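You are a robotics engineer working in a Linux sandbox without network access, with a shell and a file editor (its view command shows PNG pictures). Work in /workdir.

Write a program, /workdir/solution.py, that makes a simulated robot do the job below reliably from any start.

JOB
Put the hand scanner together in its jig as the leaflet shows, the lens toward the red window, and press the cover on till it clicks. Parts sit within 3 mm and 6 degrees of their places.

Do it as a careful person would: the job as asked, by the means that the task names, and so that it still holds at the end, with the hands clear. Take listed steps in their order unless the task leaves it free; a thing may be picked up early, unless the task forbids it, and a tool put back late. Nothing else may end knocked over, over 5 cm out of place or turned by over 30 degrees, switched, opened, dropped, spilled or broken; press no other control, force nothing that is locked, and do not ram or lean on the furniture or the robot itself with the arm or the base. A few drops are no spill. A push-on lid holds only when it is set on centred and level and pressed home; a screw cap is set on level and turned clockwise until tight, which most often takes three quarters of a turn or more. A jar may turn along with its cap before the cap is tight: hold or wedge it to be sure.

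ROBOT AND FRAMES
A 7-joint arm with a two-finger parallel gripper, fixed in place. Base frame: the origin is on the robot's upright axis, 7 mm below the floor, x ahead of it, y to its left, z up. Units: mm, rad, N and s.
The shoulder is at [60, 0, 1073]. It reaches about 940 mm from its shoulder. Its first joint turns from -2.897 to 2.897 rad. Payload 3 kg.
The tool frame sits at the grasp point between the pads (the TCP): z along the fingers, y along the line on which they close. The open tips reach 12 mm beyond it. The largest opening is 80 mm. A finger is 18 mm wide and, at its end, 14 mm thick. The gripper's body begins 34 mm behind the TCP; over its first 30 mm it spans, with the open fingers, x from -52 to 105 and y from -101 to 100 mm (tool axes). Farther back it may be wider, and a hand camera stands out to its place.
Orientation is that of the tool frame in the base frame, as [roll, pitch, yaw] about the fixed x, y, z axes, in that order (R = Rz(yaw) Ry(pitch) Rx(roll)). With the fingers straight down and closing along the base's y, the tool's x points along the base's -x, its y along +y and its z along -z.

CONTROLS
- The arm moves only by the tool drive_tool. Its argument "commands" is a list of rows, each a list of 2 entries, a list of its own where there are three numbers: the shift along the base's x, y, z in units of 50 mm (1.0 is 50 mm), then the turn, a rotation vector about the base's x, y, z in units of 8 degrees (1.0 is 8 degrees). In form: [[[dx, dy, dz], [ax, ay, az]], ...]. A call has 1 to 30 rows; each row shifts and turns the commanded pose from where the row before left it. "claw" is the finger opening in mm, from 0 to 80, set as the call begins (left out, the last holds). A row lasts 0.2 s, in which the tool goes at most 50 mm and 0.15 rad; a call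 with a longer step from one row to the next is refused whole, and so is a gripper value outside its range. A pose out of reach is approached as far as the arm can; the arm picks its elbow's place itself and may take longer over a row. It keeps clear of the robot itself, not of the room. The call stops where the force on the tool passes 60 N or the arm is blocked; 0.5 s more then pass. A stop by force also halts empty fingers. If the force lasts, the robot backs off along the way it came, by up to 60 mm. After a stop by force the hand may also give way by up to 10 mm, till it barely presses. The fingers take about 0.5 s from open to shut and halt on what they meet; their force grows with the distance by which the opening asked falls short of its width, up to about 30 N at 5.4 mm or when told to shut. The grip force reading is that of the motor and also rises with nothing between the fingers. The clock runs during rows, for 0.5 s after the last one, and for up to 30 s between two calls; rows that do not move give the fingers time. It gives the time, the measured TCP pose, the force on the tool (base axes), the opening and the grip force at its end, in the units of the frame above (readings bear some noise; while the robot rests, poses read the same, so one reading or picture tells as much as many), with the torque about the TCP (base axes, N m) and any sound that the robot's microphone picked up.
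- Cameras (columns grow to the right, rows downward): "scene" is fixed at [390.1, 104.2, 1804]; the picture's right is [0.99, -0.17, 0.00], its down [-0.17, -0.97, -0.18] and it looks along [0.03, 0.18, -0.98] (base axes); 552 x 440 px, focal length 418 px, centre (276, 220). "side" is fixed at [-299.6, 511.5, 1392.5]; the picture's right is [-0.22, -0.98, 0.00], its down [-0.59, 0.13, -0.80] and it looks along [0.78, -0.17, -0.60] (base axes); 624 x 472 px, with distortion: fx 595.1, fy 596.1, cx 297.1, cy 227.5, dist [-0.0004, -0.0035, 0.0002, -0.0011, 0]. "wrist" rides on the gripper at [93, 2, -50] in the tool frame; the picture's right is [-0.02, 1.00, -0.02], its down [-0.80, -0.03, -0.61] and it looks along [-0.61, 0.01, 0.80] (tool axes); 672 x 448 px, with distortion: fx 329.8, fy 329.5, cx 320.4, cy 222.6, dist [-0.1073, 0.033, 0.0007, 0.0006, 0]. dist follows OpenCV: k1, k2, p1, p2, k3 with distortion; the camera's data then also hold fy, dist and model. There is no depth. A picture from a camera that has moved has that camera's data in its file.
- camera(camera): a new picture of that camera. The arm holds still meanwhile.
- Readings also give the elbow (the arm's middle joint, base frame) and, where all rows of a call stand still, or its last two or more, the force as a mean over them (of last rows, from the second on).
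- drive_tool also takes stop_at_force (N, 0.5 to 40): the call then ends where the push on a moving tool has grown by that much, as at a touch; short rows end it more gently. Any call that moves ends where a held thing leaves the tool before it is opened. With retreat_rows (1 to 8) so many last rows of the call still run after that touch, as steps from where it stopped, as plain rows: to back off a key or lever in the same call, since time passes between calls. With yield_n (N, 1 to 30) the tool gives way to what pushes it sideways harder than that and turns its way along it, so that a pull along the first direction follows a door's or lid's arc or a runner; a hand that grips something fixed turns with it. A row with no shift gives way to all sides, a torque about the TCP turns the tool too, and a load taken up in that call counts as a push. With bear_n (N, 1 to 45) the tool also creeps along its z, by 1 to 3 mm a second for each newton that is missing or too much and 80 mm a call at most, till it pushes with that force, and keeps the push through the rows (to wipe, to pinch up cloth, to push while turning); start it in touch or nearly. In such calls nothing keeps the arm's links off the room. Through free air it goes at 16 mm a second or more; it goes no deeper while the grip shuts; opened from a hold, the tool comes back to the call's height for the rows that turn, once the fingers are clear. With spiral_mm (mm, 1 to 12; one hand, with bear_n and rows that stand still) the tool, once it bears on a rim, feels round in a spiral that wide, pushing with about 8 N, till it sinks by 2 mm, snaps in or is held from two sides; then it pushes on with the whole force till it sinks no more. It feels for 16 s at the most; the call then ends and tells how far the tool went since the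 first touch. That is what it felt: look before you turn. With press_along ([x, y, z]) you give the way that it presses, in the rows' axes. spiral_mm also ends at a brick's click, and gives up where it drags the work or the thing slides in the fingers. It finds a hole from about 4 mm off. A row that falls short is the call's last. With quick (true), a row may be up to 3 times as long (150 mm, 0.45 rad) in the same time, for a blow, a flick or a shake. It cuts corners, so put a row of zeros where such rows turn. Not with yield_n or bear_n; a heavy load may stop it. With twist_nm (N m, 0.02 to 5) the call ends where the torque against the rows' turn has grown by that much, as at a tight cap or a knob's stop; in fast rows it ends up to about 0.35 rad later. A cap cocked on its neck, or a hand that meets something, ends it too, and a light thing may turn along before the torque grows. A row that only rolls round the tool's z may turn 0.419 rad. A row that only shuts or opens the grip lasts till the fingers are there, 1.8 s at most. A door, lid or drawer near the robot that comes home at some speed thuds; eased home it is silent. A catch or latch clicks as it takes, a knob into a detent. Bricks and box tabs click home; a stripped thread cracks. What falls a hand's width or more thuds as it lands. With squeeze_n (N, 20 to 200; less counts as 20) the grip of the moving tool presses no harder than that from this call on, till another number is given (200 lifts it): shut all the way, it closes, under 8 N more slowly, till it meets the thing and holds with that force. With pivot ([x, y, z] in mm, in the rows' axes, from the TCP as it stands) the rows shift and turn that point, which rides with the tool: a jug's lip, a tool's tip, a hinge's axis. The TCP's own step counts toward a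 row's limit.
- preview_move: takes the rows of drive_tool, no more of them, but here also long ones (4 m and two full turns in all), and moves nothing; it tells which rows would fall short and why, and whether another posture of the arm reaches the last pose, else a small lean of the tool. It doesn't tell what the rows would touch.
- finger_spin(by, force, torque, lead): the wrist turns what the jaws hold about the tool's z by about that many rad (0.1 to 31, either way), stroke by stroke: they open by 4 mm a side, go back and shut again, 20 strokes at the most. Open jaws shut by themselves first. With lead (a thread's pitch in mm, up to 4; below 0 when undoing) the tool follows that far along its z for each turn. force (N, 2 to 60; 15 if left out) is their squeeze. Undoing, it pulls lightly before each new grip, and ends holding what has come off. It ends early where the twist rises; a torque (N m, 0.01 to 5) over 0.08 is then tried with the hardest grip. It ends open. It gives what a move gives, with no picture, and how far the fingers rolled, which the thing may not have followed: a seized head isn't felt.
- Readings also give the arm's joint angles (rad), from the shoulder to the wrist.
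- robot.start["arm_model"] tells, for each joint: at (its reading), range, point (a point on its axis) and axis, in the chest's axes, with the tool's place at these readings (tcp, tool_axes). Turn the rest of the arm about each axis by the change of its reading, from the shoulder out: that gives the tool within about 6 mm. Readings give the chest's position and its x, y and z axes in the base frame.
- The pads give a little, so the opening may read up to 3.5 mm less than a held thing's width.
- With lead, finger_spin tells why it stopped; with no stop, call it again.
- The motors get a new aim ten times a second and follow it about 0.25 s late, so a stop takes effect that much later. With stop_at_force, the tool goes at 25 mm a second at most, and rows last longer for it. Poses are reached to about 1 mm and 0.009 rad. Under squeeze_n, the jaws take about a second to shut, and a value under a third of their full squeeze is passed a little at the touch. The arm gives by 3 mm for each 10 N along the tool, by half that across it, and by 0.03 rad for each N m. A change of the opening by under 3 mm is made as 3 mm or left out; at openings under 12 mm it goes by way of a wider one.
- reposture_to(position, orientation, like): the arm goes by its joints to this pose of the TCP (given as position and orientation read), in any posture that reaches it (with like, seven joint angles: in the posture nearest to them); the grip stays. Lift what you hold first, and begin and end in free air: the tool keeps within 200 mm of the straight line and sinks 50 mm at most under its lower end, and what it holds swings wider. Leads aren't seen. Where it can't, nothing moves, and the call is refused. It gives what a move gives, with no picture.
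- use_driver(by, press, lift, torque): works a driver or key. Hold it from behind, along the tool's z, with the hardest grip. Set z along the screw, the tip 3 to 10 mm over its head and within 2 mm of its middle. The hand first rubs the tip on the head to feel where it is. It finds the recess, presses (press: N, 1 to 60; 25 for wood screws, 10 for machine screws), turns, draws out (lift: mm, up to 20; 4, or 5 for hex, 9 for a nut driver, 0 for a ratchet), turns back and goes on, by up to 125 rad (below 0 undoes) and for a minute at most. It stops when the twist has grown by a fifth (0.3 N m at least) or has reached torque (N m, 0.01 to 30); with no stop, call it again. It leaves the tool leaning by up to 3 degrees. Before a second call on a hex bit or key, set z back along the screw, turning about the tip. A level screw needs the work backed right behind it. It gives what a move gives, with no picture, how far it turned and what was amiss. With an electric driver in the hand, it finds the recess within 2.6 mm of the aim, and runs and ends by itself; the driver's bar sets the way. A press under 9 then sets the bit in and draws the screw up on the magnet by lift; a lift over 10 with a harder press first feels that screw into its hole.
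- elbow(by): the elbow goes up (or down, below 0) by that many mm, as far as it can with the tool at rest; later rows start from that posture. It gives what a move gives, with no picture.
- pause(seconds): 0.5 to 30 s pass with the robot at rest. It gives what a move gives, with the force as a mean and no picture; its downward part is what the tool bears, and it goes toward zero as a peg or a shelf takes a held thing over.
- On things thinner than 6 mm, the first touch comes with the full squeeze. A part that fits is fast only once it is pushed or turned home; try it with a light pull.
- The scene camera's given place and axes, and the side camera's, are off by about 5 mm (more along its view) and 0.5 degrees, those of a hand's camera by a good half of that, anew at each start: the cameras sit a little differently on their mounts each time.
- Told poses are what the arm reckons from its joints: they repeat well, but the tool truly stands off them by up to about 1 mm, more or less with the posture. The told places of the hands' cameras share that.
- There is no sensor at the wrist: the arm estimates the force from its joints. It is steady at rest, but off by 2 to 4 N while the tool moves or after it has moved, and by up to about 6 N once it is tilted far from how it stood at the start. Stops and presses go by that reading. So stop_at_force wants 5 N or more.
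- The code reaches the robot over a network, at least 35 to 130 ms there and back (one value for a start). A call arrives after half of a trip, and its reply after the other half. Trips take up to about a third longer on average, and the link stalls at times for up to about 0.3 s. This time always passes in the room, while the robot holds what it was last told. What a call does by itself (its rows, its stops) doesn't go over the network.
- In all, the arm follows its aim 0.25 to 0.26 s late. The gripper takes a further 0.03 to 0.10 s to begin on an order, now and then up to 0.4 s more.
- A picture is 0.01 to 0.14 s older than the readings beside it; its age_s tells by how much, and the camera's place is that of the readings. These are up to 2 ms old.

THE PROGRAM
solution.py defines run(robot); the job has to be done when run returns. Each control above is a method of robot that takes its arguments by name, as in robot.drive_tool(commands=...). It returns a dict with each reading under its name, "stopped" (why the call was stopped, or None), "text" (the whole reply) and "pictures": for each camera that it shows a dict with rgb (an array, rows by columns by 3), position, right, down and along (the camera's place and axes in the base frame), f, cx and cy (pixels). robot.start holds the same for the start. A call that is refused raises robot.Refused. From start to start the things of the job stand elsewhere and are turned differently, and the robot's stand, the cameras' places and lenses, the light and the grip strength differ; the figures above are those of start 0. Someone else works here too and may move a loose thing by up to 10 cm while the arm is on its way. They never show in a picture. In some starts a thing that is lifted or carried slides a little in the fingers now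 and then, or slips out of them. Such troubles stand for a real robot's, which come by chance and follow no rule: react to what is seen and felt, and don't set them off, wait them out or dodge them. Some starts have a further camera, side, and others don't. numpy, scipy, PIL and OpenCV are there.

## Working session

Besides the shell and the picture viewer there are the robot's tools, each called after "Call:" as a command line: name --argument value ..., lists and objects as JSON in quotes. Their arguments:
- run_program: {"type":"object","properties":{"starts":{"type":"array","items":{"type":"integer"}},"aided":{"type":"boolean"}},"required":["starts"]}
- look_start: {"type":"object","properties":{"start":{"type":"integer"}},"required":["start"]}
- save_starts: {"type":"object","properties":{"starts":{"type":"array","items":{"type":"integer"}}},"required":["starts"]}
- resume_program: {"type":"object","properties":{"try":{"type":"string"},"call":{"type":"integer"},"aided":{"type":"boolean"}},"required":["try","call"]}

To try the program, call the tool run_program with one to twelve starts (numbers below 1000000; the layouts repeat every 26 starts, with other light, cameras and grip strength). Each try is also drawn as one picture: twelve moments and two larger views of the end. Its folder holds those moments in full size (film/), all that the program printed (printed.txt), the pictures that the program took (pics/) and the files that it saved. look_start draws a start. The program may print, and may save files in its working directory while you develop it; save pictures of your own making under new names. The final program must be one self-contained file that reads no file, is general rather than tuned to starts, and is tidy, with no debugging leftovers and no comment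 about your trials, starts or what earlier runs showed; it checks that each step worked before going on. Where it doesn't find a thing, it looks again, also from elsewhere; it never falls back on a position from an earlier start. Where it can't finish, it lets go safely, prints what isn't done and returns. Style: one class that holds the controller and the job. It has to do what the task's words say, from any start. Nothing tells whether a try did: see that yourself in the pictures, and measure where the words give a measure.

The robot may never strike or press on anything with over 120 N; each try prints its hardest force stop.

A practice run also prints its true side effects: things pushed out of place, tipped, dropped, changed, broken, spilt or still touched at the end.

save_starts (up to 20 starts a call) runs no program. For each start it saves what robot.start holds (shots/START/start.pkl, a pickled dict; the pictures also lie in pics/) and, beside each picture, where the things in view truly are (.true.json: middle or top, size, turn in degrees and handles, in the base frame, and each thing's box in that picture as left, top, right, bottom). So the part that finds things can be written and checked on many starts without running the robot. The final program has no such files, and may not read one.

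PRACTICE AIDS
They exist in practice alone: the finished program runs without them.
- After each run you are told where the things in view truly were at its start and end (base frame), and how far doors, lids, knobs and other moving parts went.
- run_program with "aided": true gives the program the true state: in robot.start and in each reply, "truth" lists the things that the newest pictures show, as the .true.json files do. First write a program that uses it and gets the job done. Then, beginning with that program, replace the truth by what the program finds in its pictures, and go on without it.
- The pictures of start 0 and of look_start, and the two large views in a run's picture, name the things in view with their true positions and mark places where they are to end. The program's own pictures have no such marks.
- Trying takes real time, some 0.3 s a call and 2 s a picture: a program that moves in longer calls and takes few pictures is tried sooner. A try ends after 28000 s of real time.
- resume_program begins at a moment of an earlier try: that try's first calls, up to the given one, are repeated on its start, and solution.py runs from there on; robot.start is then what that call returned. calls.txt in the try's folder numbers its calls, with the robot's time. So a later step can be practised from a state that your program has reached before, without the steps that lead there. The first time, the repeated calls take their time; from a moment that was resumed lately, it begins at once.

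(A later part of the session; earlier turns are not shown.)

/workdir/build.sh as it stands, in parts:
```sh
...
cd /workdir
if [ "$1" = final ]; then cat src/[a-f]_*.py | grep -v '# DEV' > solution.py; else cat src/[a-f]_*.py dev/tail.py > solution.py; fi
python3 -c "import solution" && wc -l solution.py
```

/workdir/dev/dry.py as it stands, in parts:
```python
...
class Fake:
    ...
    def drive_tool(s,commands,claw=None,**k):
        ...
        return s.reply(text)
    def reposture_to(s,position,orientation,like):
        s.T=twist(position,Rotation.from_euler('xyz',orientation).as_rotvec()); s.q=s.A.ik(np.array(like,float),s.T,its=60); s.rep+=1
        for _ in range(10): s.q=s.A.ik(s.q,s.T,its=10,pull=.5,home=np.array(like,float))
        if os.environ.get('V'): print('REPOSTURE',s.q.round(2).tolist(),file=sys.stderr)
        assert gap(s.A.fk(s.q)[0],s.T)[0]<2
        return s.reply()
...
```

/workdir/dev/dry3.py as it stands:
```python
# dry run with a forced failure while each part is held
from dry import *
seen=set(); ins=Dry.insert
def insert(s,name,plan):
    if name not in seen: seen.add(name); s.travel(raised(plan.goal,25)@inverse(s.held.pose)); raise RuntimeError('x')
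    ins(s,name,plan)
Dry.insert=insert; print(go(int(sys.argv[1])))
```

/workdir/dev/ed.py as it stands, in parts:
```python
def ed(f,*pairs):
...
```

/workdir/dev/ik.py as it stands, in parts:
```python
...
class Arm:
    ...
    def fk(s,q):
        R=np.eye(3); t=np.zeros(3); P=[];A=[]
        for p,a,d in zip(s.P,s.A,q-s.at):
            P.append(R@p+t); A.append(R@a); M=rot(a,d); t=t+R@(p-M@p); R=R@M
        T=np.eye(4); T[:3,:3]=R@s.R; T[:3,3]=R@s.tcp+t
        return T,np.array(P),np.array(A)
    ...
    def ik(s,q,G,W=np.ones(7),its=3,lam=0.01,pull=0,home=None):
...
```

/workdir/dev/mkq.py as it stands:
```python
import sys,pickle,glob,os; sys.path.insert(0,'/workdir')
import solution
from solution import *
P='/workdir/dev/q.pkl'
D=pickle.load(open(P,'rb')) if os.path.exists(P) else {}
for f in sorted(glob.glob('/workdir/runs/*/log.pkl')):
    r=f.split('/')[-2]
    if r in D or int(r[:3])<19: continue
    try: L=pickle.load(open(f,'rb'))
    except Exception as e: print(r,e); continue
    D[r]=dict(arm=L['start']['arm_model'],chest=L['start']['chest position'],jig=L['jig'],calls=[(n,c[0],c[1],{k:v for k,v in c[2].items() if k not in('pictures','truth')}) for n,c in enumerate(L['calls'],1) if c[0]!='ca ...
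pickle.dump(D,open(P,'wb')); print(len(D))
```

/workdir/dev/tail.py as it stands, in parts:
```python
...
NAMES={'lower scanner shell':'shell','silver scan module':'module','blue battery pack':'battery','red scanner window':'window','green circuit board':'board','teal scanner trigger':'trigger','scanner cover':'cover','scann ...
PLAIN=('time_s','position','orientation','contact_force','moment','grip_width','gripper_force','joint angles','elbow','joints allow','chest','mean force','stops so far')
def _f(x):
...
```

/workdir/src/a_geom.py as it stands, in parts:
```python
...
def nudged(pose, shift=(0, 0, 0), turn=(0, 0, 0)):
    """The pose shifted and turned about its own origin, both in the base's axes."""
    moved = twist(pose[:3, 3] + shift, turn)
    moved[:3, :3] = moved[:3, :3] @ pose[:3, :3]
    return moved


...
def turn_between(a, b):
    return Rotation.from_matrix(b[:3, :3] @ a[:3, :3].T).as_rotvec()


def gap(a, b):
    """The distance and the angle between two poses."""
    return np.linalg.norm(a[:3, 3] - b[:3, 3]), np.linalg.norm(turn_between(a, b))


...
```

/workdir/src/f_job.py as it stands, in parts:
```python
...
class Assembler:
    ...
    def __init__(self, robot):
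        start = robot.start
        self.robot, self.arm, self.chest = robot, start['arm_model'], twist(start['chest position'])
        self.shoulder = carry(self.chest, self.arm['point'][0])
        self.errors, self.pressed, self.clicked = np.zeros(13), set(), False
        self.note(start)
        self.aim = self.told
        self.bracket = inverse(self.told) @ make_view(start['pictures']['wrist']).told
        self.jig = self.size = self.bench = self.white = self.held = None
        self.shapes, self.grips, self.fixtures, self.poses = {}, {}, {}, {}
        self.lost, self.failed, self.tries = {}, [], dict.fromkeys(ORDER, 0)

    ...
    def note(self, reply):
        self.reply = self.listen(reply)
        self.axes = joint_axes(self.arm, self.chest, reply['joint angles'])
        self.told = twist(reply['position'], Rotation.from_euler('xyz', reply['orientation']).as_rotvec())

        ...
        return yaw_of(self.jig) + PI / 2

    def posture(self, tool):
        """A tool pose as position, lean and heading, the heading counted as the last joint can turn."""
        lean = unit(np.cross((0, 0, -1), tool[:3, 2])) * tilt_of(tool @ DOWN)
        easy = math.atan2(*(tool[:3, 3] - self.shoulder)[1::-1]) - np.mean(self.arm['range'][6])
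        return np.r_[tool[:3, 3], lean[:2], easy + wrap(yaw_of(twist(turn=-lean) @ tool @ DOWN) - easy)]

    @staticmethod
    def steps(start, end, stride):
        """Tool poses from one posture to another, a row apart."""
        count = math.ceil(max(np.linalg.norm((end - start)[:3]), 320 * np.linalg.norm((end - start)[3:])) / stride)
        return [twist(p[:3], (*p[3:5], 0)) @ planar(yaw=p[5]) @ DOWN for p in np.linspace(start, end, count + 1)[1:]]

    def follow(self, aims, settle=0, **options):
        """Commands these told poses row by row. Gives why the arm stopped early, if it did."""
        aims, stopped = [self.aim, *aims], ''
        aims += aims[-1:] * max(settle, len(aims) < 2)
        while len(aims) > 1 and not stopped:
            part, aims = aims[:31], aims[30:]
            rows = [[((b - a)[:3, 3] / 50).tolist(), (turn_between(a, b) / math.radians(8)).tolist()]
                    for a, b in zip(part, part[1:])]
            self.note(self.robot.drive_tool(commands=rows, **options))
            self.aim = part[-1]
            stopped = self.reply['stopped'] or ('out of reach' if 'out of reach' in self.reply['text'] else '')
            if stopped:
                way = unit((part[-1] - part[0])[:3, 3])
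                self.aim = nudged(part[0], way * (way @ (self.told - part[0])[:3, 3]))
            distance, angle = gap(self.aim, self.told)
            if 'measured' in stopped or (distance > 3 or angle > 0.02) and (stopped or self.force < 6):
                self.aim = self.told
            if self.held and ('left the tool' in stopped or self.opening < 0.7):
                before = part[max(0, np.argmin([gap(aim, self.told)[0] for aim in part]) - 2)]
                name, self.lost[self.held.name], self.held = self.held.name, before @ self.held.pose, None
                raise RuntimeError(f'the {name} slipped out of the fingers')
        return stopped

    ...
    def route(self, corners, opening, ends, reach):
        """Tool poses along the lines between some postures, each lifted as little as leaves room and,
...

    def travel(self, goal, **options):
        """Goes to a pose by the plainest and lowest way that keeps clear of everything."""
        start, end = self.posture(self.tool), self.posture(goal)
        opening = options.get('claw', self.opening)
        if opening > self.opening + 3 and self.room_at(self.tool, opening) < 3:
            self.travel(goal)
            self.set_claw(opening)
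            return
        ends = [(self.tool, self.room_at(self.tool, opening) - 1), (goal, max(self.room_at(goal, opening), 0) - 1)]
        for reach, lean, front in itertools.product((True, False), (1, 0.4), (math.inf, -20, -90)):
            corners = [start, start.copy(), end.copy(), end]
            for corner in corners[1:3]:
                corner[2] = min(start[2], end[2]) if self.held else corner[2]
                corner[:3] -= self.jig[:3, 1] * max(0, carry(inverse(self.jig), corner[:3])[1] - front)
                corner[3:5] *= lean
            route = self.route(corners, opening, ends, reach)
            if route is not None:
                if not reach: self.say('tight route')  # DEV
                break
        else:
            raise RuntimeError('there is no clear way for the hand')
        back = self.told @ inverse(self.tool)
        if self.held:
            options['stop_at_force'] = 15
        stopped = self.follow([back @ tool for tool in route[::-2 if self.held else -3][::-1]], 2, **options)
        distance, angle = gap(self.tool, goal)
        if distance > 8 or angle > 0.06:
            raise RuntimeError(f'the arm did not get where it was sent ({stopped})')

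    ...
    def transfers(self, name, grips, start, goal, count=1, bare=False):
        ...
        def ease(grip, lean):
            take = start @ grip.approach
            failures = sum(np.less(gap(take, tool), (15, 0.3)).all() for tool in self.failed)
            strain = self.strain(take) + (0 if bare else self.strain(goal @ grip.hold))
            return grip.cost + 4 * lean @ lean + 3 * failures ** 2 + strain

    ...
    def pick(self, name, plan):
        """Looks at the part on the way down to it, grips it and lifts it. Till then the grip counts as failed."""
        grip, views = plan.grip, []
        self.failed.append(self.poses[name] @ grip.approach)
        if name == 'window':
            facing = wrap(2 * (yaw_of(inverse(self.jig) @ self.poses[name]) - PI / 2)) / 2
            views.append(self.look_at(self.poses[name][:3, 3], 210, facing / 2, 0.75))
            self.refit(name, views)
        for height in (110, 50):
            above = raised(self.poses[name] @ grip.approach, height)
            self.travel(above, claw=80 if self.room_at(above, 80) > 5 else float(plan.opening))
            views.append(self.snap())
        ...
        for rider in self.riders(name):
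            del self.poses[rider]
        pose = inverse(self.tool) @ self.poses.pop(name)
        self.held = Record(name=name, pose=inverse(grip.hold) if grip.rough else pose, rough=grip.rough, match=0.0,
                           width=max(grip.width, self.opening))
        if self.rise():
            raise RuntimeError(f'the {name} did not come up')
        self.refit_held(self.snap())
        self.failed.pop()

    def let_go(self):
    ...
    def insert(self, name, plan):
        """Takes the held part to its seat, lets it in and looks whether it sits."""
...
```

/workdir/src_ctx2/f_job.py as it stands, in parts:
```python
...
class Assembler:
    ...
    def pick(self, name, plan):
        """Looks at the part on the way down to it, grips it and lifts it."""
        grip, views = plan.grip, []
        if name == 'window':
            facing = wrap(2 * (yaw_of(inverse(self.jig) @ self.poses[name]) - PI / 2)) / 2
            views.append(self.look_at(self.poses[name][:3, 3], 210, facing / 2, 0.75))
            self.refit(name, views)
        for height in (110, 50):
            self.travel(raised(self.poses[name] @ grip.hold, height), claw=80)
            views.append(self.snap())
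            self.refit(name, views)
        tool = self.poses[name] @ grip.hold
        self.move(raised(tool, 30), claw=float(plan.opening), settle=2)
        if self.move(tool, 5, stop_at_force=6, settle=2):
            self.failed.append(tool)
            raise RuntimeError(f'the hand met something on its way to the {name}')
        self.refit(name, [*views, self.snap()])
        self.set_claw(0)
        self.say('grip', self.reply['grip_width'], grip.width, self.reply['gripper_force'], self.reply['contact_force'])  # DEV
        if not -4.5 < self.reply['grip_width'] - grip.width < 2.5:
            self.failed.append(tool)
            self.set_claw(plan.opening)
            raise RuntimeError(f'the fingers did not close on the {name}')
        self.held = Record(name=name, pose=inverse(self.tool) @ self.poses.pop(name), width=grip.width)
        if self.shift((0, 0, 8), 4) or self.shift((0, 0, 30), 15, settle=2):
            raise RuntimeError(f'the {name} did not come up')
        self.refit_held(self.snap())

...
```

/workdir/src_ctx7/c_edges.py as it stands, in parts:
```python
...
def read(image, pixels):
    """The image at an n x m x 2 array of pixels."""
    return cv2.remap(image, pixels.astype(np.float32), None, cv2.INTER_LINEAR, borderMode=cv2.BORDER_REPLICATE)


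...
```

```bash
cd /workdir/dev; export OMP_NUM_THREADS=1 OPENBLAS_NUM_THREADS=1; V=1 python3 dry4.py 29 2>&1 | grep -B9 -A7 "out of reach$" | cut -c1-150; echo; V=1 python3 dry4.py 59 2>&1 | grep -B12 -A5 "out of reach$" | cut -c1-150; sleep 500; cut -c1-200 /tmp/dry4a.txt | grep -v "Done.*oor 0"; wc -l /tmp/dry4a.txt
```

```text
46 30 [0.98, 0.43, -0.65, 2.19, 1.17, 0.88, 0.18] [555. 242. 864.] 32 
47 16 [0.77, 0.91, -0.57, 1.44, 1.31, 1.17, 1.08] [712. 348. 861.] 40 
48 5 [0.74, 1.02, -0.53, 1.39, 1.37, 1.13, 1.03] [712. 348. 801.] 40 
49 3 [0.73, 1.06, -0.51, 1.36, 1.38, 1.11, 1.01] [712. 348. 781.] 40 
50 8 [0.71, 1.12, -0.49, 1.32, 1.4, 1.1, 1.0] [712. 348. 751.] 40 
51 3 [0.71, 1.12, -0.49, 1.32, 1.4, 1.1, 1.0] [712. 348. 751.] 40 
52 14 [0.75, 1.0, -0.53, 1.4, 1.36, 1.13, 1.04] [712. 348. 811.] 40 
53 30 [1.05, 0.47, -0.55, 2.28, 1.51, 0.6, -0.58] [531. 265. 821.] 30 
54 30 [1.58, 0.57, -0.63, 2.27, 2.02, 0.08, -2.54] [449. 342. 821.] 28 
55 30 [1.43, 0.69, -0.15, 2.14, 1.71, -0.58, -3.65] [384. 406. 817.] 40 out of reach
56 5 [1.44, 0.66, -0.16, 2.17, 1.71, -0.58, -3.65] [383. 402. 826.] 40 out of reach
57 1 [1.44, 0.66, -0.16, 2.17, 1.71, -0.58, -3.65] [383. 402. 826.] 40 
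58 30 [0.59, 0.53, 0.37, 2.48, 0.81, -0.48, -1.43] [431. 359. 805.] 30 
59 30 [-0.3, 0.74, 0.99, 2.38, 1.05, -0.22, -0.31] [482. 313. 799.] 32 
60 22 [-0.16, 0.64, 0.64, 2.25, 1.18, 0.33, 0.75] [515. 284. 777.] 40 
61 1 [-0.15, 0.69, 0.63, 2.23, 1.19, 0.31, 0.72] [515. 284. 762.] 40 
62 3 [-0.15, 0.69, 0.63, 2.23, 1.19, 0.31, 0.72] [515. 284. 762.] 40 
63 8 [-0.16, 0.6, 0.64, 2.26, 1.17, 0.35, 0.78] [515. 284. 789.] 40 

58 12 [0.57, 0.18, 0.43, 2.46, -0.16, 0.52, 0.69] [315. 412. 874.] 1 
59 17 [0.36, 0.26, 0.61, 2.38, -0.26, 0.56, -0.67] [337. 426. 874.] 1 
60 12 [0.44, -0.53, 0.65, 2.84, 0.45, 0.79, -0.25] [240. 293. 955.] 0 
REPOSTURE [1.01, -0.45, 0.01, 2.86, 0.01, 0.73, 0.07]
61 25 [1.45, 0.89, 0.3, 1.32, -0.97, 1.57, -0.77] [142. 669. 879.] 50 
62 5 [1.46, 1.0, 0.28, 1.28, -0.99, 1.52, -0.73] [142. 669. 819.] 50 
63 3 [1.46, 1.04, 0.28, 1.25, -1.0, 1.5, -0.71] [142. 669. 799.] 50 
64 9 [1.47, 1.1, 0.27, 1.22, -1.01, 1.48, -0.7] [142. 669. 769.] 50 
65 3 [1.47, 1.1, 0.27, 1.22, -1.01, 1.48, -0.7] [142. 669. 769.] 50 
66 14 [1.46, 0.98, 0.29, 1.29, -0.99, 1.53, -0.73] [142. 669. 829.] 50 
67 30 [1.25, 0.3, 0.21, 2.44, -1.15, 0.67, 0.84] [155. 453. 821.] 31 
68 30 [-0.93, 1.25, 1.31, 2.7, -2.0, 0.71, 2.08] [320. 334. 851.] 30 
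69 26 [-1.3, 1.73, 1.19, 2.64, -1.8, 0.86, 2.08] [385. 282. 838.] 39 out of reach
70 5 [-1.31, 1.73, 1.22, 2.65, -1.77, 0.88, 2.08] [385. 282. 850.] 39 
71 1 [-1.31, 1.73, 1.22, 2.65, -1.77, 0.88, 2.08] [385. 282. 850.] 39 
72 7 [-1.27, 1.73, 1.2, 2.47, -1.58, 0.87, 1.75] [444. 255. 810.] 39 
73 1 [-1.26, 1.73, 1.17, 2.45, -1.6, 0.85, 1.74] [444. 255. 795.] 39 
74 3 [-1.26, 1.73, 1.17, 2.45, -1.6, 0.85, 1.74] [444. 255. 795.] 39 
24,1 1029 Done: the scanner is 13s q1,3,5 [1.9 1.  2. ] oor 2 rep 1 | PLAN board 18.53; TROUBLE the arm did not get where it was sent (out of reach)
16,3 1059 Done: the scanner is 15s q1,3,5 [2.9 1.9 2.1] oor 1 rep 3 | PLAN board 12.03; aside battery 14.78; TROUBLE the arm did not get where it was sent (out of reach)
2,23 1079 Done: the scanner is 11s q1,3,5 [1.6 0.7 2.7] oor 11 rep 1 | PLAN board 21.48; TROUBLE the arm did not get where it was sent (out of reach)
2,11 1097 Done: the scanner is 19s q1,3,5 [1.3 0.8 2.9] oor 6 rep 1 | PLAN board 14.29; TROUBLE the arm did not get where it was sent (out of reach); aside battery 9.48 rough
176 /tmp/dry4a.txt
```

```bash
cd /workdir; cat > solution.py <<'E'
import math, numpy as np
def run(robot):
    for c in ([[[0,0,.5],[0,0,0]]]*3, [[[1,1,0],[0,0,0]]]*20, [[[0,0,0],[0,0,-2]]]*20):
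        o=robot.preview_move(commands=c); print({k:str(v)[:600] for k,v in o.items()})
E
```

```text
(no output)
```

Call:
resume_program --try "031_start111" --call 1

```text
start 111: the program ran to its end; ended at 3 s after 3 calls; force stops 0; side effects: none; picture: runs/038_start111/film.png
truly, at the start (base frame, mm): lower scanner shell middle [300.0, 422.0, 760.0], turned -64.0 degrees; silver scan module middle [373.0, 233.0, 770.0], turned 71.0 degrees; blue battery pack middle [232.0, 583.0, 763.0], turned 108.0 degrees; red scanner window middle [516.0, 28.0, 767.0], turned 35.0 degrees; green circuit board middle [699.0, 185.0, 752.0], turned -143.0 degrees; teal scanner trigger middle [304.0, 621.0, 757.0], turned -169.0 degrees; scanner cover middle [487.0, 195.0, 756.0], turned -46.0 degrees; blue brake roller middle [-42.0, 647.0, 768.0], turned 36.0 degrees; steel roller middle [-91.0, 611.0, 768.0], turned 36.0 degrees; steel roller middle [7.0, 683.0, 768.0], turned 36.0 degrees
truly, at the end (base frame, mm): lower scanner shell middle [300.0, 422.0, 760.0], turned -64.0 degrees; silver scan module middle [373.0, 233.0, 770.0], turned 71.0 degrees; blue battery pack middle [232.0, 583.0, 763.0], turned 108.0 degrees; red scanner window middle [516.0, 28.0, 767.0], turned 35.0 degrees; green circuit board middle [699.0, 185.0, 752.0], turned -143.0 degrees; teal scanner trigger middle [304.0, 621.0, 757.0], turned -169.0 degrees; scanner cover middle [487.0, 195.0, 756.0], turned -46.0 degrees; scanner leaflet middle [543.0, 432.0, 885.0], turned -54.0 degrees
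{'stopped': 'None', 'text': 'every row is in reach', 'every row is in reach': '', 'pictures': '{}'}
{'stopped': 'None', 'text': 'would fall short: row 7, 8, 9, 10, 11, 12, 13, 14, 15, 16, 17, 18, 19, 20 (row 7: the arm is stretched; short by 39.0 mm and 0.0 rad; no clear posture reaches the last pose from here)', 'would fall short': 'row 7, 8, 9, 10, 11, 12, 13, 14, 15, 16, 17, 18, 19, 20 (row 7: the arm is stretched; short by 39.0 mm and 0.0 rad; no clear posture reaches the last pose from here)', 'pictures': '{}'}
{'stopped': 'None', 'text': "would fall short: row 9, 10, 11, 12, 13, 14, 15, 16, 17, 18, 19, 20 (row 9: the arm would meet the robot's body; short by 0.0 mm and 0.105 rad; another posture of the arm reaches the last pose)", 'would fall short': "row 9, 10, 11, 12, 13, 14, 15, 16, 17, 18, 19, 20 (row 9: the arm would meet the robot's body; short by 0.0 mm and 0.105 rad; another posture of the arm reaches the last pose)", 'pictures': '{}'}
```

```bash
cd /workdir && python3 - <<'E'
import sys; sys.path.insert(0,'dev')
from ed import ed
ed('f_job.py','''    def follow(self, aims, settle=0, **options):''','''    @staticmethod
    def rows(aims):
        return [[((b - a)[:3, 3] / 50).tolist(), (turn_between(a, b) / math.radians(8)).tolist()]
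                for a, b in zip(aims, aims[1:])]

    def follow(self, aims, settle=0, **options):''',
'''            rows = [[((b - a)[:3, 3] / 50).tolist(), (turn_between(a, b) / math.radians(8)).tolist()]
                    for a, b in zip(part, part[1:])]
            self.note(self.robot.drive_tool(commands=rows, **options))''','''            self.note(self.robot.drive_tool(commands=self.rows(part), **options))''',
'''    def travel(self, goal, **options):''','''    def can_follow(self, route):
        """Whether the joints, as they stand now, would take the tool all along a route."""
        rows = self.rows([self.tool, *route[::-1 - len(route) // 30][::-1]])
        return not rows or 'fall short' not in self.robot.preview_move(commands=rows)['text']

    def travel(self, goal, **options):''',
'''            if route is not None:
                if not reach''','''            if route is not None and (not (reach or self.held) or self.can_follow(route)):
                if not reach''',
'''grips it and lifts it. Till then the grip counts as failed."""''','''grips it and lifts it."""''',
'''        self.failed.append(self''','''        self.taken.append(self''',
'''        self.failed.pop()
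''','',
'''self.lost, self.failed, self.tries''','''self.lost, self.taken, self.tries''',
'''            failures = sum(np.less(gap(take, tool), (15, 0.3)).all() for tool in self.failed)''','''            repeats = sum(np.less(gap(take, tool), (15, 0.3)).all() for tool in self.taken)''',
'''3 * failures ** 2''','''3 * repeats ** 2''')
s=open('dev/tail.py').read().replace("PLAIN=('time_s',","PLAIN=('every row is in','time_s',"); open('dev/tail.py','w').write(s)
s=open('dev/dry.py').read().replace('''    def reposture_to(''','''    def preview_move(s,commands):
        assert 1<=len(commands)<=30; T,q=s.T,s.q
        for d,r in commands:
            T=nudged(T,np.array(d)*50,np.array(r)*math.radians(8)); q=s.A.ik(q,T,its=20)
            if np.greater(gap(T,s.A.fk(q)[0]),(5,.04)).any():
                if os.environ.get('V'): print('PREVIEW short',q.round(2).tolist(),file=sys.stderr)
                return dict(text='would fall short')
        return dict(text='')
    def reposture_to('''); open('dev/dry.py','w').write(s)
s=open('dev/mkq.py').read().replace("if c[0]!='camera'","if c[0] not in('camera','preview_move')"); open('dev/mkq.py','w').write(s)
E
grep -n "failed\|taken" src/*.py dev/mkstate.py | cut -c1-160; ./build.sh; cd dev; export OMP_NUM_THREADS=1 OPENBLAS_NUM_THREADS=1; python3 dry4.py 29,59,79,97 | cut -c1-230
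```

```text
src/e_parts.py:76:# Hue range in degrees and least saturation, with the jig's plate taken as white: as a rule, and
src/f_job.py:18:        self.lost, self.taken, self.tries = {}, [], dict.fromkeys(ORDER, 0)
src/f_job.py:531:            repeats = sum(np.less(gap(take, tool), (15, 0.3)).all() for tool in self.taken)
src/f_job.py:566:        taken = KDTree(np.vstack([carry(pose, shape.points)[::2, :2] for shape, pose in crowd]))
src/f_job.py:569:        free = np.minimum(taken.query(spots[:, :2])[0], places[:, 1] - self.bench[0, 1])
src/f_job.py:655:        self.taken.append(self.poses[name] @ grip.approach)
2041 solution.py
24,1 1029 Done: the scanner is 14s q1,3,5 [2.1 1.2 1.4] oor 0 rep 1 | PLAN board 18.53
16,3 1059 Done: the scanner is 21s q1,3,5 [2.9 1.9 1.7] oor 0 rep 2 | PLAN board 12.03; aside battery 14.78
2,23 1079 Done: the scanner is 13s q1,3,5 [1.6 0.7 1.2] oor 0 rep 0 | PLAN board 21.48
2,11 1097 Done: the scanner is 31s q1,3,5 [1.8 0.9 1.1] oor 0 rep 1 | PLAN board 14.29; aside battery 9.48 rough
```

```bash
cd /workdir; cd dev; export OMP_NUM_THREADS=1 OPENBLAS_NUM_THREADS=1; python3 dry.py 5 7 6 11 16 24 | cut -c1-200; python3 dry3.py 2 | cut -c1-200 | tail -8
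```

```text
5 Done: the scanner is 12s q1,3,5 [2.  0.9 0.7] oor 0 rep 1 | 
7 Done: the scanner is 15s q1,3,5 [1.2 0.8 1.2] oor 0 rep 1 | aside board 24.22
6 Done: the scanner is 23s q1,3,5 [1.6 0.6 0.8] oor 0 rep 0 | drag trigger 4.92 100 38.97 1.88
11 Done: the scanner is 42s q1,3,5 [2.  0.9 0.9] oor 0 rep 1 | aside board 6.89; aside battery 10.39 rough
16 Done: the scanner is 13s q1,3,5 [2.1 1.2 1.3] oor 0 rep 3 | PLAN board 18.71
24 Done: the scanner is 10s q1,3,5 [1.7 0.8 0.5] oor 0 rep 0 | 
2 Done: the scanner is 24s q1,3,5 [2.2 1.4 0.8] oor 0 rep 1 | TROUBLE x
```

Call:
run_program --starts '[111,115,84,85,89,94,76,78]' --aided true

```text
start 111: the program ran to its end; ended at 634 s after 396 calls; force stops 0; side effects: none; picture: runs/039_start111/film.png
truly, at the start (base frame, mm): lower scanner shell middle [300.0, 422.0, 760.0], turned -64.0 degrees; silver scan module middle [373.0, 233.0, 770.0], turned 71.0 degrees; blue battery pack middle [232.0, 583.0, 763.0], turned 108.0 degrees; red scanner window middle [516.0, 28.0, 767.0], turned 35.0 degrees; green circuit board middle [699.0, 185.0, 752.0], turned -143.0 degrees; teal scanner trigger middle [304.0, 621.0, 757.0], turned -169.0 degrees; scanner cover middle [487.0, 195.0, 756.0], turned -46.0 degrees; blue brake roller middle [-42.0, 647.0, 768.0], turned 36.0 degrees; steel roller middle [-91.0, 611.0, 768.0], turned 36.0 degrees; steel roller middle [7.0, 683.0, 768.0], turned 36.0 degrees
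truly, at the end (base frame, mm): lower scanner shell middle [400.0, 301.0, 767.0], turned -54.0 degrees; silver scan module middle [463.0, 313.0, 773.0], turned -54.0 degrees; blue battery pack middle [346.0, 305.0, 774.0], turned 112.0 degrees; red scanner window middle [479.0, 291.0, 774.0], turned -53.0 degrees; green circuit board middle [435.0, 349.0, 780.0], turned -53.0 degrees; teal scanner trigger middle [402.0, 311.0, 775.0], turned -68.0 degrees; scanner cover middle [400.0, 301.0, 788.0], turned -54.0 degrees; scanner leaflet middle [543.0, 432.0, 885.0], turned -54.0 degrees; light switch rocker middle [743.0, 243.0, 1197.0], turned to 7.0 degrees (shut -7.0, open 7.0)
truly, parts that move: brown order box inner wall turns from 90 (shut) to 0 (open) degrees: -0 at the start, -0 to -0 on the way, -0 at the end; brown order box wall top turns from 90 (shut) to 0 (open) degrees: -0 at the start, -0 to -0 on the way, -0 at the end; brown order box front wall turns from 90 (shut) to 0 (open) degrees: -0 at the start, -0 to -0 on the way, -0 at the end; brown order box left front ear turns from 90 (shut) to 0 (open) degrees: -0 at the start, -0 to -0 on the way, -0 at the end; brown order box right front ear turns from 90 (shut) to 0 (open) degrees: -0 at the start, -0 to -0 on the way, -0 at the end; light switch rocker turns from -7 (shut) to 7 (open) degrees: 7 at the start, 7 to 7 on the way, 7 at the end
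Trouble: the window does not lie in the fingers as it should.
Trouble: the battery slipped out of the fingers.
Done: the scanner is together.

start 115: the program ran to its end; ended at 620 s after 364 calls; force stops 0; side effects: none; picture: runs/039_start115/film.png
truly, at the start (base frame, mm): lower scanner shell middle [572.0, 201.0, 753.0], turned -53.0 degrees; silver scan module middle [749.0, 227.0, 756.0], turned -70.0 degrees; blue battery pack middle [357.0, 657.0, 756.0], turned -30.0 degrees; red scanner window middle [642.0, 109.0, 761.0], turned 45.0 degrees; green circuit board middle [783.0, 291.0, 745.0], turned 89.0 degrees; teal scanner trigger middle [221.0, 664.0, 750.0], turned -175.0 degrees; scanner cover middle [313.0, 495.0, 750.0], turned 57.0 degrees; button tin middle [630.0, -183.0, 747.0], turned -68.0 degrees; shoelace pack middle [777.0, 0.0, 759.0], turned -5.0 degrees
truly, at the end (base frame, mm): lower scanner shell middle [456.0, 359.0, 761.0], turned -41.0 degrees; silver scan module middle [518.0, 385.0, 767.0], turned -40.0 degrees; blue battery pack middle [400.0, 350.0, 768.0], turned 126.0 degrees; red scanner window middle [539.0, 367.0, 768.0], turned -41.0 degrees; green circuit board middle [482.0, 416.0, 774.0], turned -42.0 degrees; teal scanner trigger middle [456.0, 369.0, 769.0], turned -55.0 degrees; scanner cover middle [456.0, 359.0, 783.0], turned -41.0 degrees; scanner leaflet middle [575.0, 498.0, 887.0], turned -41.0 degrees
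truly, parts that move: brown order box inner wall turns from 90 (shut) to 0 (open) degrees: -0 at the start, -0 to -0 on the way, -0 at the end; brown order box wall top turns from 90 (shut) to 0 (open) degrees: -0 at the start, -0 to -0 on the way, -0 at the end; brown order box front wall turns from 90 (shut) to 0 (open) degrees: -0 at the start, -0 to -0 on the way, -0 at the end; brown order box left front ear turns from 90 (shut) to 0 (open) degrees: -0 at the start, -0 to -0 on the way, -0 at the end; brown order box right front ear turns from 90 (shut) to 0 (open) degrees: -0 at the start, -0 to -0 on the way, -0 at the end
Done: the scanner is together.

start 84: the program ran to its end; ended at 647 s after 355 calls; force stops 0; side effects: none; picture: runs/039_start84/film.png
truly, at the start (base frame, mm): lower scanner shell middle [283.0, 566.0, 755.0], turned 15.0 degrees; silver scan module middle [62.0, 700.0, 758.0], turned -129.0 degrees; blue battery pack middle [170.0, 650.0, 758.0], turned 96.0 degrees; red scanner window middle [650.0, 298.0, 763.0], turned 66.0 degrees; green circuit board middle [635.0, 257.0, 748.0], turned 170.0 degrees; teal scanner trigger middle [785.0, 497.0, 753.0], turned -90.0 degrees; scanner cover middle [541.0, 411.0, 752.0], turned -29.0 degrees; scanner leaflet middle [569.0, 630.0, 878.0], turned -35.0 degrees
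truly, at the end (base frame, mm): lower scanner shell middle [422.0, 512.0, 763.0], turned -32.0 degrees; silver scan module middle [476.0, 546.0, 768.0], turned -32.0 degrees; blue battery pack middle [372.0, 497.0, 769.0], turned -46.0 degrees; red scanner window middle [498.0, 532.0, 769.0], turned -32.0 degrees; green circuit board middle [437.0, 569.0, 775.0], turned -32.0 degrees; teal scanner trigger middle [421.0, 522.0, 770.0], turned -45.0 degrees; scanner cover middle [422.0, 512.0, 783.0], turned -32.0 degrees; scanner leaflet middle [570.0, 630.0, 878.0], turned -35.0 degrees; light switch rocker middle [762.0, 585.0, 1193.0], turned to 7.0 degrees (shut -7.0, open 7.0)
truly, parts that move: brown order box inner wall turns from 90 (shut) to 0 (open) degrees: -0 at the start, -0 to -0 on the way, -0 at the end; brown order box wall top turns from 90 (shut) to 0 (open) degrees: -0 at the start, -0 to -0 on the way, -0 at the end; brown order box front wall turns from 90 (shut) to 0 (open) degrees: -0 at the start, -0 to -0 on the way, -0 at the end; brown order box left front ear turns from 90 (shut) to 0 (open) degrees: -0 at the start, -0 to -0 on the way, -0 at the end; light switch rocker turns from -7 (shut) to 7 (open) degrees: 7 at the start, 7 to 7 on the way, 7 at the end
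Trouble: the battery is not where it was.
Trouble: the arm did not get where it was sent (out of reach).
Trouble: the arm did not get where it was sent (out of reach).
Done: the scanner is together.

start 85: the program ran to its end; ended at 591 s after 357 calls; force stops 0; side effects: none; picture: runs/039_start85/film.png
truly, at the start (base frame, mm): lower scanner shell middle [299.0, 422.0, 760.0], turned -64.0 degrees; silver scan module middle [373.0, 233.0, 770.0], turned 71.0 degrees; blue battery pack middle [231.0, 583.0, 763.0], turned 108.0 degrees; red scanner window middle [516.0, 28.0, 767.0], turned 35.0 degrees; green circuit board middle [699.0, 185.0, 752.0], turned -143.0 degrees; teal scanner trigger middle [304.0, 621.0, 757.0], turned -169.0 degrees; scanner cover middle [487.0, 195.0, 756.0], turned -46.0 degrees; scanner leaflet middle [542.0, 432.0, 885.0], turned -54.0 degrees; light switch rocker middle [743.0, 244.0, 1197.0], turned to 7.0 degrees (shut -7.0, open 7.0)
truly, at the end (base frame, mm): lower scanner shell middle [400.0, 301.0, 767.0], turned -54.0 degrees; silver scan module middle [463.0, 312.0, 773.0], turned -54.0 degrees; blue battery pack middle [347.0, 304.0, 774.0], turned -68.0 degrees; red scanner window middle [479.0, 290.0, 774.0], turned 126.0 degrees; green circuit board middle [436.0, 348.0, 780.0], turned -55.0 degrees; teal scanner trigger middle [402.0, 310.0, 775.0], turned -68.0 degrees; scanner cover middle [400.0, 301.0, 788.0], turned -54.0 degrees; scanner leaflet middle [542.0, 432.0, 885.0], turned -54.0 degrees; light switch rocker middle [743.0, 244.0, 1197.0], turned to 7.0 degrees (shut -7.0, open 7.0)
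truly, parts that move: light switch rocker turns from -7 (shut) to 7 (open) degrees: 7 at the start, 7 to 7 on the way, 7 at the end; brown order box inner wall turns from 90 (shut) to 0 (open) degrees: -0 at the start, -0 to -0 on the way, -0 at the end; brown order box wall top turns from 90 (shut) to 0 (open) degrees: -0 at the start, -0 to -0 on the way, -0 at the end; brown order box front wall turns from 90 (shut) to 0 (open) degrees: -0 at the start, -0 to -0 on the way, -0 at the end; brown order box left front ear turns from 90 (shut) to 0 (open) degrees: -0 at the start, -0 to -0 on the way, -0 at the end; brown order box right front ear turns from 90 (shut) to 0 (open) degrees: -0 at the start, -0 to -0 on the way, -0 at the end
Done: the scanner is together.

start 89: the program ran to its end; ended at 794 s after 432 calls; force stops 0; side effects: none; picture: runs/039_start89/film.png
truly, at the start (base frame, mm): lower scanner shell middle [572.0, 201.0, 753.0], turned -53.0 degrees; silver scan module middle [749.0, 227.0, 756.0], turned -71.0 degrees; blue battery pack middle [357.0, 657.0, 756.0], turned -30.0 degrees; red scanner window middle [642.0, 109.0, 761.0], turned 45.0 degrees; green circuit board middle [783.0, 290.0, 745.0], turned 89.0 degrees; teal scanner trigger middle [221.0, 664.0, 750.0], turned -175.0 degrees; scanner cover middle [313.0, 495.0, 750.0], turned 57.0 degrees; scanner leaflet middle [575.0, 497.0, 887.0], turned -41.0 degrees; light switch rocker middle [803.0, 378.0, 1190.0], turned to 7.0 degrees (shut -7.0, open 7.0)
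truly, at the end (base frame, mm): lower scanner shell middle [455.0, 359.0, 761.0], turned -41.0 degrees; silver scan module middle [518.0, 386.0, 767.0], turned -40.0 degrees; blue battery pack middle [399.0, 350.0, 768.0], turned 126.0 degrees; red scanner window middle [539.0, 367.0, 768.0], turned 140.0 degrees; green circuit board middle [480.0, 417.0, 774.0], turned -40.0 degrees; teal scanner trigger middle [455.0, 369.0, 769.0], turned -55.0 degrees; scanner cover middle [455.0, 359.0, 783.0], turned -41.0 degrees; scanner leaflet middle [575.0, 497.0, 887.0], turned -41.0 degrees; light switch rocker middle [803.0, 378.0, 1190.0], turned to 7.0 degrees (shut -7.0, open 7.0)
truly, parts that move: light switch rocker turns from -7 (shut) to 7 (open) degrees: 7 at the start, 7 to 7 on the way, 7 at the end; brown order box inner wall turns from 90 (shut) to 0 (open) degrees: -0 at the start, -0 to -0 on the way, -0 at the end; brown order box wall top turns from 90 (shut) to 0 (open) degrees: -0 at the start, -0 to -0 on the way, -0 at the end; brown order box front wall turns from 90 (shut) to 0 (open) degrees: -0 at the start, -0 to -0 on the way, -0 at the end; brown order box left front ear turns from 90 (shut) to 0 (open) degrees: -0 at the start, -0 to -0 on the way, -0 at the end
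Trouble: the shell is not where it was.
Trouble: the board slipped out of the fingers.
Trouble: the board slipped out of the fingers.
Done: the scanner is together.

start 94: the program ran to its end; ended at 590 s after 337 calls; force stops 1, the hardest at 60 N; side effects: none; picture: runs/039_start94/film.png
truly, at the start (base frame, mm): lower scanner shell middle [15.0, 498.0, 750.0], turned -86.0 degrees; silver scan module middle [174.0, 404.0, 752.0], turned -177.0 degrees; blue battery pack middle [66.0, 767.0, 753.0], turned -125.0 degrees; red scanner window middle [503.0, 146.0, 757.0], turned 42.0 degrees; green circuit board middle [598.0, 353.0, 743.0], turned -28.0 degrees; teal scanner trigger middle [341.0, 233.0, 747.0], turned -151.0 degrees; scanner cover middle [453.0, 282.0, 747.0], turned 45.0 degrees; blue brake roller middle [-228.0, 570.0, 758.0], turned -126.0 degrees; steel roller middle [-194.0, 618.0, 758.0], turned -126.0 degrees; steel roller middle [-263.0, 522.0, 758.0], turned -126.0 degrees; steel roller middle [-160.0, 665.0, 758.0], turned 54.0 degrees; red end stop middle [-320.0, 443.0, 771.0], turned 54.0 degrees
truly, at the end (base frame, mm): lower scanner shell middle [298.0, 375.0, 757.0], turned -36.0 degrees; silver scan module middle [352.0, 405.0, 763.0], turned -36.0 degrees; blue battery pack middle [248.0, 364.0, 763.0], turned -50.0 degrees; red scanner window middle [374.0, 389.0, 764.0], turned -35.0 degrees; green circuit board middle [316.0, 430.0, 769.0], turned -36.0 degrees; teal scanner trigger middle [297.0, 385.0, 765.0], turned -50.0 degrees; scanner cover middle [298.0, 375.0, 777.0], turned -36.0 degrees; scanner leaflet middle [404.0, 524.0, 877.0], turned -36.0 degrees
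truly, parts that move: brown order box inner wall turns from 90 (shut) to 0 (open) degrees: -0 at the start, -0 to -0 on the way, -0 at the end; brown order box wall top turns from 90 (shut) to 0 (open) degrees: -0 at the start, -0 to -0 on the way, -0 at the end; brown order box front wall turns from 90 (shut) to 0 (open) degrees: -0 at the start, -0 to -0 on the way, -0 at the end; brown order box left front ear turns from 90 (shut) to 0 (open) degrees: -0 at the start, -0 to -0 on the way, -0 at the end; light switch rocker turns from -7 (shut) to 7 (open) degrees: 7 at the start, 7 to 7 on the way, 7 at the end
Done: the scanner is together.

start 76: the program ran to its end; ended at 613 s after 341 calls; force stops 0; side effects: none; picture: runs/039_start76/film.png
truly, at the start (base frame, mm): lower scanner shell middle [305.0, 478.0, 746.0], turned 7.0 degrees; silver scan module middle [244.0, 731.0, 748.0], turned 74.0 degrees; blue battery pack middle [119.0, 561.0, 749.0], turned 156.0 degrees; red scanner window middle [587.0, 158.0, 753.0], turned 43.0 degrees; green circuit board middle [761.0, 211.0, 739.0], turned 3.0 degrees; teal scanner trigger middle [336.0, 324.0, 743.0], turned -19.0 degrees; scanner cover middle [534.0, 267.0, 743.0], turned -41.0 degrees; scanner leaflet middle [535.0, 539.0, 880.0], turned -43.0 degrees; light switch rocker middle [759.0, 412.0, 1184.0], turned to 7.0 degrees (shut -7.0, open 7.0)
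truly, at the end (base frame, mm): lower scanner shell middle [411.0, 405.0, 753.0], turned -43.0 degrees; silver scan module middle [468.0, 428.0, 758.0], turned -43.0 degrees; blue battery pack middle [360.0, 400.0, 759.0], turned -57.0 degrees; red scanner window middle [486.0, 409.0, 759.0], turned -43.0 degrees; green circuit board middle [436.0, 457.0, 765.0], turned -44.0 degrees; teal scanner trigger middle [411.0, 415.0, 760.0], turned -57.0 degrees; scanner cover middle [411.0, 405.0, 773.0], turned -43.0 degrees; scanner leaflet middle [535.0, 539.0, 880.0], turned -43.0 degrees; light switch rocker middle [759.0, 412.0, 1184.0], turned to 7.0 degrees (shut -7.0, open 7.0)
truly, parts that move: light switch rocker turns from -7 (shut) to 7 (open) degrees: 7 at the start, 7 to 7 on the way, 7 at the end
Trouble: the shell is not where it was.
Trouble: the module slipped out of the fingers.
Done: the scanner is together.

start 78: the program ran to its end; ended at 515 s after 333 calls; force stops 0; side effects: none; picture: runs/039_start78/film.png
truly, at the start (base frame, mm): lower scanner shell middle [388.0, 549.0, 761.0], turned 58.0 degrees; silver scan module middle [321.0, 704.0, 764.0], turned 120.0 degrees; blue battery pack middle [209.0, 621.0, 764.0], turned 11.0 degrees; red scanner window middle [694.0, 178.0, 769.0], turned 50.0 degrees; green circuit board middle [750.0, 72.0, 755.0], turned 87.0 degrees; teal scanner trigger middle [633.0, 170.0, 759.0], turned 177.0 degrees; scanner cover middle [627.0, 303.0, 758.0], turned -38.0 degrees
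truly, at the end (base frame, mm): lower scanner shell middle [526.0, 430.0, 769.0], turned -43.0 degrees; silver scan module middle [583.0, 452.0, 774.0], turned -43.0 degrees; blue battery pack middle [209.0, 621.0, 764.0], turned 11.0 degrees; red scanner window middle [644.0, 412.0, 749.0], turned -30.0 degrees; green circuit board middle [750.0, 72.0, 755.0], turned 87.0 degrees; teal scanner trigger middle [633.0, 170.0, 759.0], turned 177.0 degrees; scanner cover middle [627.0, 303.0, 758.0], turned -38.0 degrees; scanner leaflet middle [617.0, 581.0, 893.0], turned -43.0 degrees; light switch rocker middle [874.0, 437.0, 1200.0], turned to 7.0 degrees (shut -7.0, open 7.0)
truly, parts that move: brown order box inner wall turns from 90 (shut) to 0 (open) degrees: -0 at the start, -0 to -0 on the way, -0 at the end; brown order box wall top turns from 90 (shut) to 0 (open) degrees: -0 at the start, -0 to -0 on the way, -0 at the end; brown order box front wall turns from 90 (shut) to 0 (open) degrees: -0 at the start, -0 to -0 on the way, -0 at the end; brown order box left front ear turns from 90 (shut) to 0 (open) degrees: -0 at the start, -0 to -0 on the way, -0 at the end; brown order box right front ear turns from 90 (shut) to 0 (open) degrees: -0 at the start, -0 to -0 on the way, -0 at the end; light switch rocker turns from -7 (shut) to 7 (open) degrees: 7 at the start, 7 to 7 on the way, 7 at the end
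Trouble: the hand met something beside the window.
Trouble: the hand met something beside the window.
Not done: window, board, battery, trigger, cover not home.
```

```bash
cd /workdir; grep -v " still " runs/039_start78/say.txt | awk '/PLAN window/{f=1} f' | cut -c1-190 | head -120
```

```text
100 PLAN window 6.04 2.59 20.59 8.44 [0.0 0.0 40.2] 0.00 89.82
103 refit window 0.88 0.97 [0.1 0.1 -0.1] 0.66 spill 0.00
106 refit window 0.83 0.94 [0.0 0.0 -0.1] 0.63 spill 0.00
109 refit window 0.87 0.97 [-0.2 -0.1 0.1] 0.32 spill 0.00
112 refit window 0.76 0.86 [-0.0 0.0 -0.0] 0.30 spill 0.00
113 grip 1.50 2.59 60.10 [-0.2 0.3 3.4]
115 held window 0.87 1 [-0.0 -0.6 0.1] [-1.4 -0.0 2.7]
118 held window 0.70 1 [0.0 -0.1 1.0] [0.1 -0.0 -0.3]
118 refit shell 0.65 0.93 [-0.1 -0.3 -0.1] 0.26 spill 0.00
121 held window 0.81 1 [-0.0 0.4 -0.7] [-0.2 0.0 -1.4]
121 refit shell 0.60 0.97 [0.1 -0.0 0.2] 0.23 spill 0.00
125 aimed [-0.5 -0.3 5.6] [-0.2 0.0 0.2]
126 lowered [-0.7 0.6 -0.2] False [2.0 1.4 1.1]
127 held window 0.79 1 [-0.0 -0.1 -0.2] [0.0 0.0 0.3]
135 refit window 0.44 0.00 [0.5 0.9 -0.6] 15.22 spill 0.00
135 sits window [[-0.8 1.6 -0.6]] 15.49 False [true [-39.1 20.7 24.3] -14.3 90]
141 pinched 0.00 [-2.4 -0.1 2.1]
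149 refit window 0.51 0.00 [-3.7 1.1 -0.8] 15.58 spill 0.00
149 sits window [[2.3 0.2 1.2]] 26.82 False [true [-47.0 26.2 24.8] -12.6 90]
157 pinched 0.00 [-0.2 -0.4 1.4]
165 refit window 0.44 0.00 [-4.0 2.2 -1.8] 15.16 spill 0.00
165 sits window [[-0.4 -0.7 -1.0]] 12.46 False [true [-40.9 19.4 24.1] -12.5 90]
172 pinched 0.00 [0.0 1.3 0.2]
180 refit window 0.44 0.01 [2.3 1.6 1.0] 14.89 spill 0.00
180 sits window [[-1.1 2.0 0.4]] 17.41 False [true [-38.6 20.8 25.1] -14.4 90]
187 pinched 0.00 [-0.2 1.8 0.9]
195 refit window 0.45 0.01 [1.4 -0.4 -0.6] 14.90 spill 0.00
195 sits window [[-1.1 2.6 0.2]] 17.27 False [true [-38.2 21.3 24.9] -14.4 90]
201 pinched 0.00 [-0.8 2.2 0.3]
209 refit window 0.50 0.00 [-3.9 0.0 -1.3] 15.73 spill 0.00
209 sits window [[2.3 0.1 1.3]] 26.44 False [true [-47.0 26.1 24.9] -12.7 90]
216 pinched 0.00 [-1.7 0.7 0.6]
224 refit window 0.43 0.00 [-1.8 -0.3 -2.3] 10.09 spill 0.00
224 sits window [[-0.4 -1.2 -0.7]] 12.95 False [true [-41.2 19.0 24.4] -12.3 90]
231 pinched 0.00 [-0.1 -1.4 3.2]
239 refit window 0.51 0.00 [-1.9 3.1 -0.7] 15.75 spill 0.00
239 sits window [[2.3 -0.2 1.0]] 26.36 False [true [-47.1 26.0 24.7] -13.1 90]
245 pinched 0.00 [-0.1 1.1 1.4]
253 refit window 0.44 0.00 [0.5 1.1 -0.9] 5.36 spill 0.00
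253 sits window [[0.3 0.9 0.2]] 8.25 False [true [-40.2 21.1 25.6] -12.3 90]
259 pinched 0.00 [-0.7 0.7 1.6]
267 refit window 0.54 0.00 [-3.6 2.2 -1.8] 15.86 spill 0.00
267 sits window [[2.3 0.2 0.8]] 26.16 False [true [-46.9 26.2 24.5] -13.1 90]
272 TROUBLE the hand met something beside the window
278 pinched 0.00 [0.2 -0.1 3.5]
286 refit window 0.44 0.01 [-3.9 1.8 -1.4] 15.37 spill 0.00
286 sits window [[-0.5 -1.1 -1.0]] 13.34 False [true [-41.0 19.1 24.1] -12.0 90]
291 pinched 0.00 [-1.1 1.3 3.1]
299 refit window 0.54 0.00 [-2.1 2.8 -0.3] 15.49 spill 0.00
299 sits window [[2.2 -0.5 1.1]] 25.95 False [true [-47.3 25.7 24.8] -13.2 90]
305 TROUBLE the hand met something beside the window
311 pinched 0.00 [-0.1 0.0 2.0]
319 refit window 0.47 0.00 [-3.3 2.3 -1.8] 15.37 spill 0.00
319 sits window [[-0.5 -1.0 -1.0]] 13.62 False [true [-40.9 19.2 24.1] -11.7 90]
325 pinched 0.00 [-0.9 0.4 1.2]
333 refit window 0.54 0.00 [-1.9 3.0 -0.3] 15.79 spill 0.00
333 sits window [[2.3 0.0 1.1]] 26.45 False [true [-47.0 26.1 24.7] -13.0 90]
333 cpu 103.37
```

```bash
cd /workdir; grep -v " still " runs/039_start94/say.txt | grep -B6 -A4 "measured" | cut -c1-260; grep -h "unwind\|fall short\|tight" runs/039_*/say.txt | cut -c1-200
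```

```text
83 held module 0.79 1 [-0.1 0.5 -0.4] [-0.1 -0.4 -0.1]
88 held module 0.78 1 [-0.4 -0.0 0.1] [0.1 -0.2 0.1]
88 refit shell 0.63 0.98 [-0.0 -0.1 -0.1] 0.22 spill 0.00
91 held module 0.78 1 [-0.1 -0.2 0.1] [0.3 0.1 0.1]
91 refit shell 0.61 0.98 [-0.0 -0.0 0.2] 0.23 spill 0.00
95 aimed [0.6 0.3 14.3] [0.1 0.0 -0.1]
96   !! stopped in row 10: the force on the tool passed its limit at 60 N (the readings are from after the stop); the commanded pose is now the measured one
96 lowered [0.1 0.7 -0.1] True [-2.2 -0.6 -0.3]
97 held module 0.77 1 [0.1 0.2 -0.2] [-0.3 0.0 -0.3]
105 refit module 0.77 0.77 [-0.4 0.3 -0.0] 0.39 spill 0.00
105 sits module [[-0.5 0.7 0.1]] 0.53 True [true [0.8 -0.1 -0.0] 0.2 0]
38 unwind [1.4 0.2 -0.7 2.6 0.4 0.4 -0.3]
169 unwind [1.5 0.3 -0.9 2.4 0.5 0.6 -1.3]
322 unwind [1.4 0.2 -0.6 2.3 0.2 0.6 -1.1]
240 tight route
242 unwind [-0.2 1.7 1.6 1.1 -1.3 0.7 -3.6]
242 tight route
245 tight route
248 unwind [-0.2 1.7 1.6 1.1 -1.3 0.7 -3.7]
248 tight route
68 unwind [1.4 -0.0 -0.7 2.6 -0.0 0.5 -0.8]
104 unwind [1.3 0.2 -0.7 2.4 0.3 0.6 -1.1]
162 unwind [0.5 1.0 -0.3 1.2 0.7 1.0 -1.6]
187 unwind [0.3 1.0 -0.1 1.1 0.7 1.1 1.3]
324 unwind [0.0 0.2 0.7 2.5 -0.2 0.5 -0.9]
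137 unwind [1.7 0.3 -0.8 2.4 0.3 0.6 -1.2]
```

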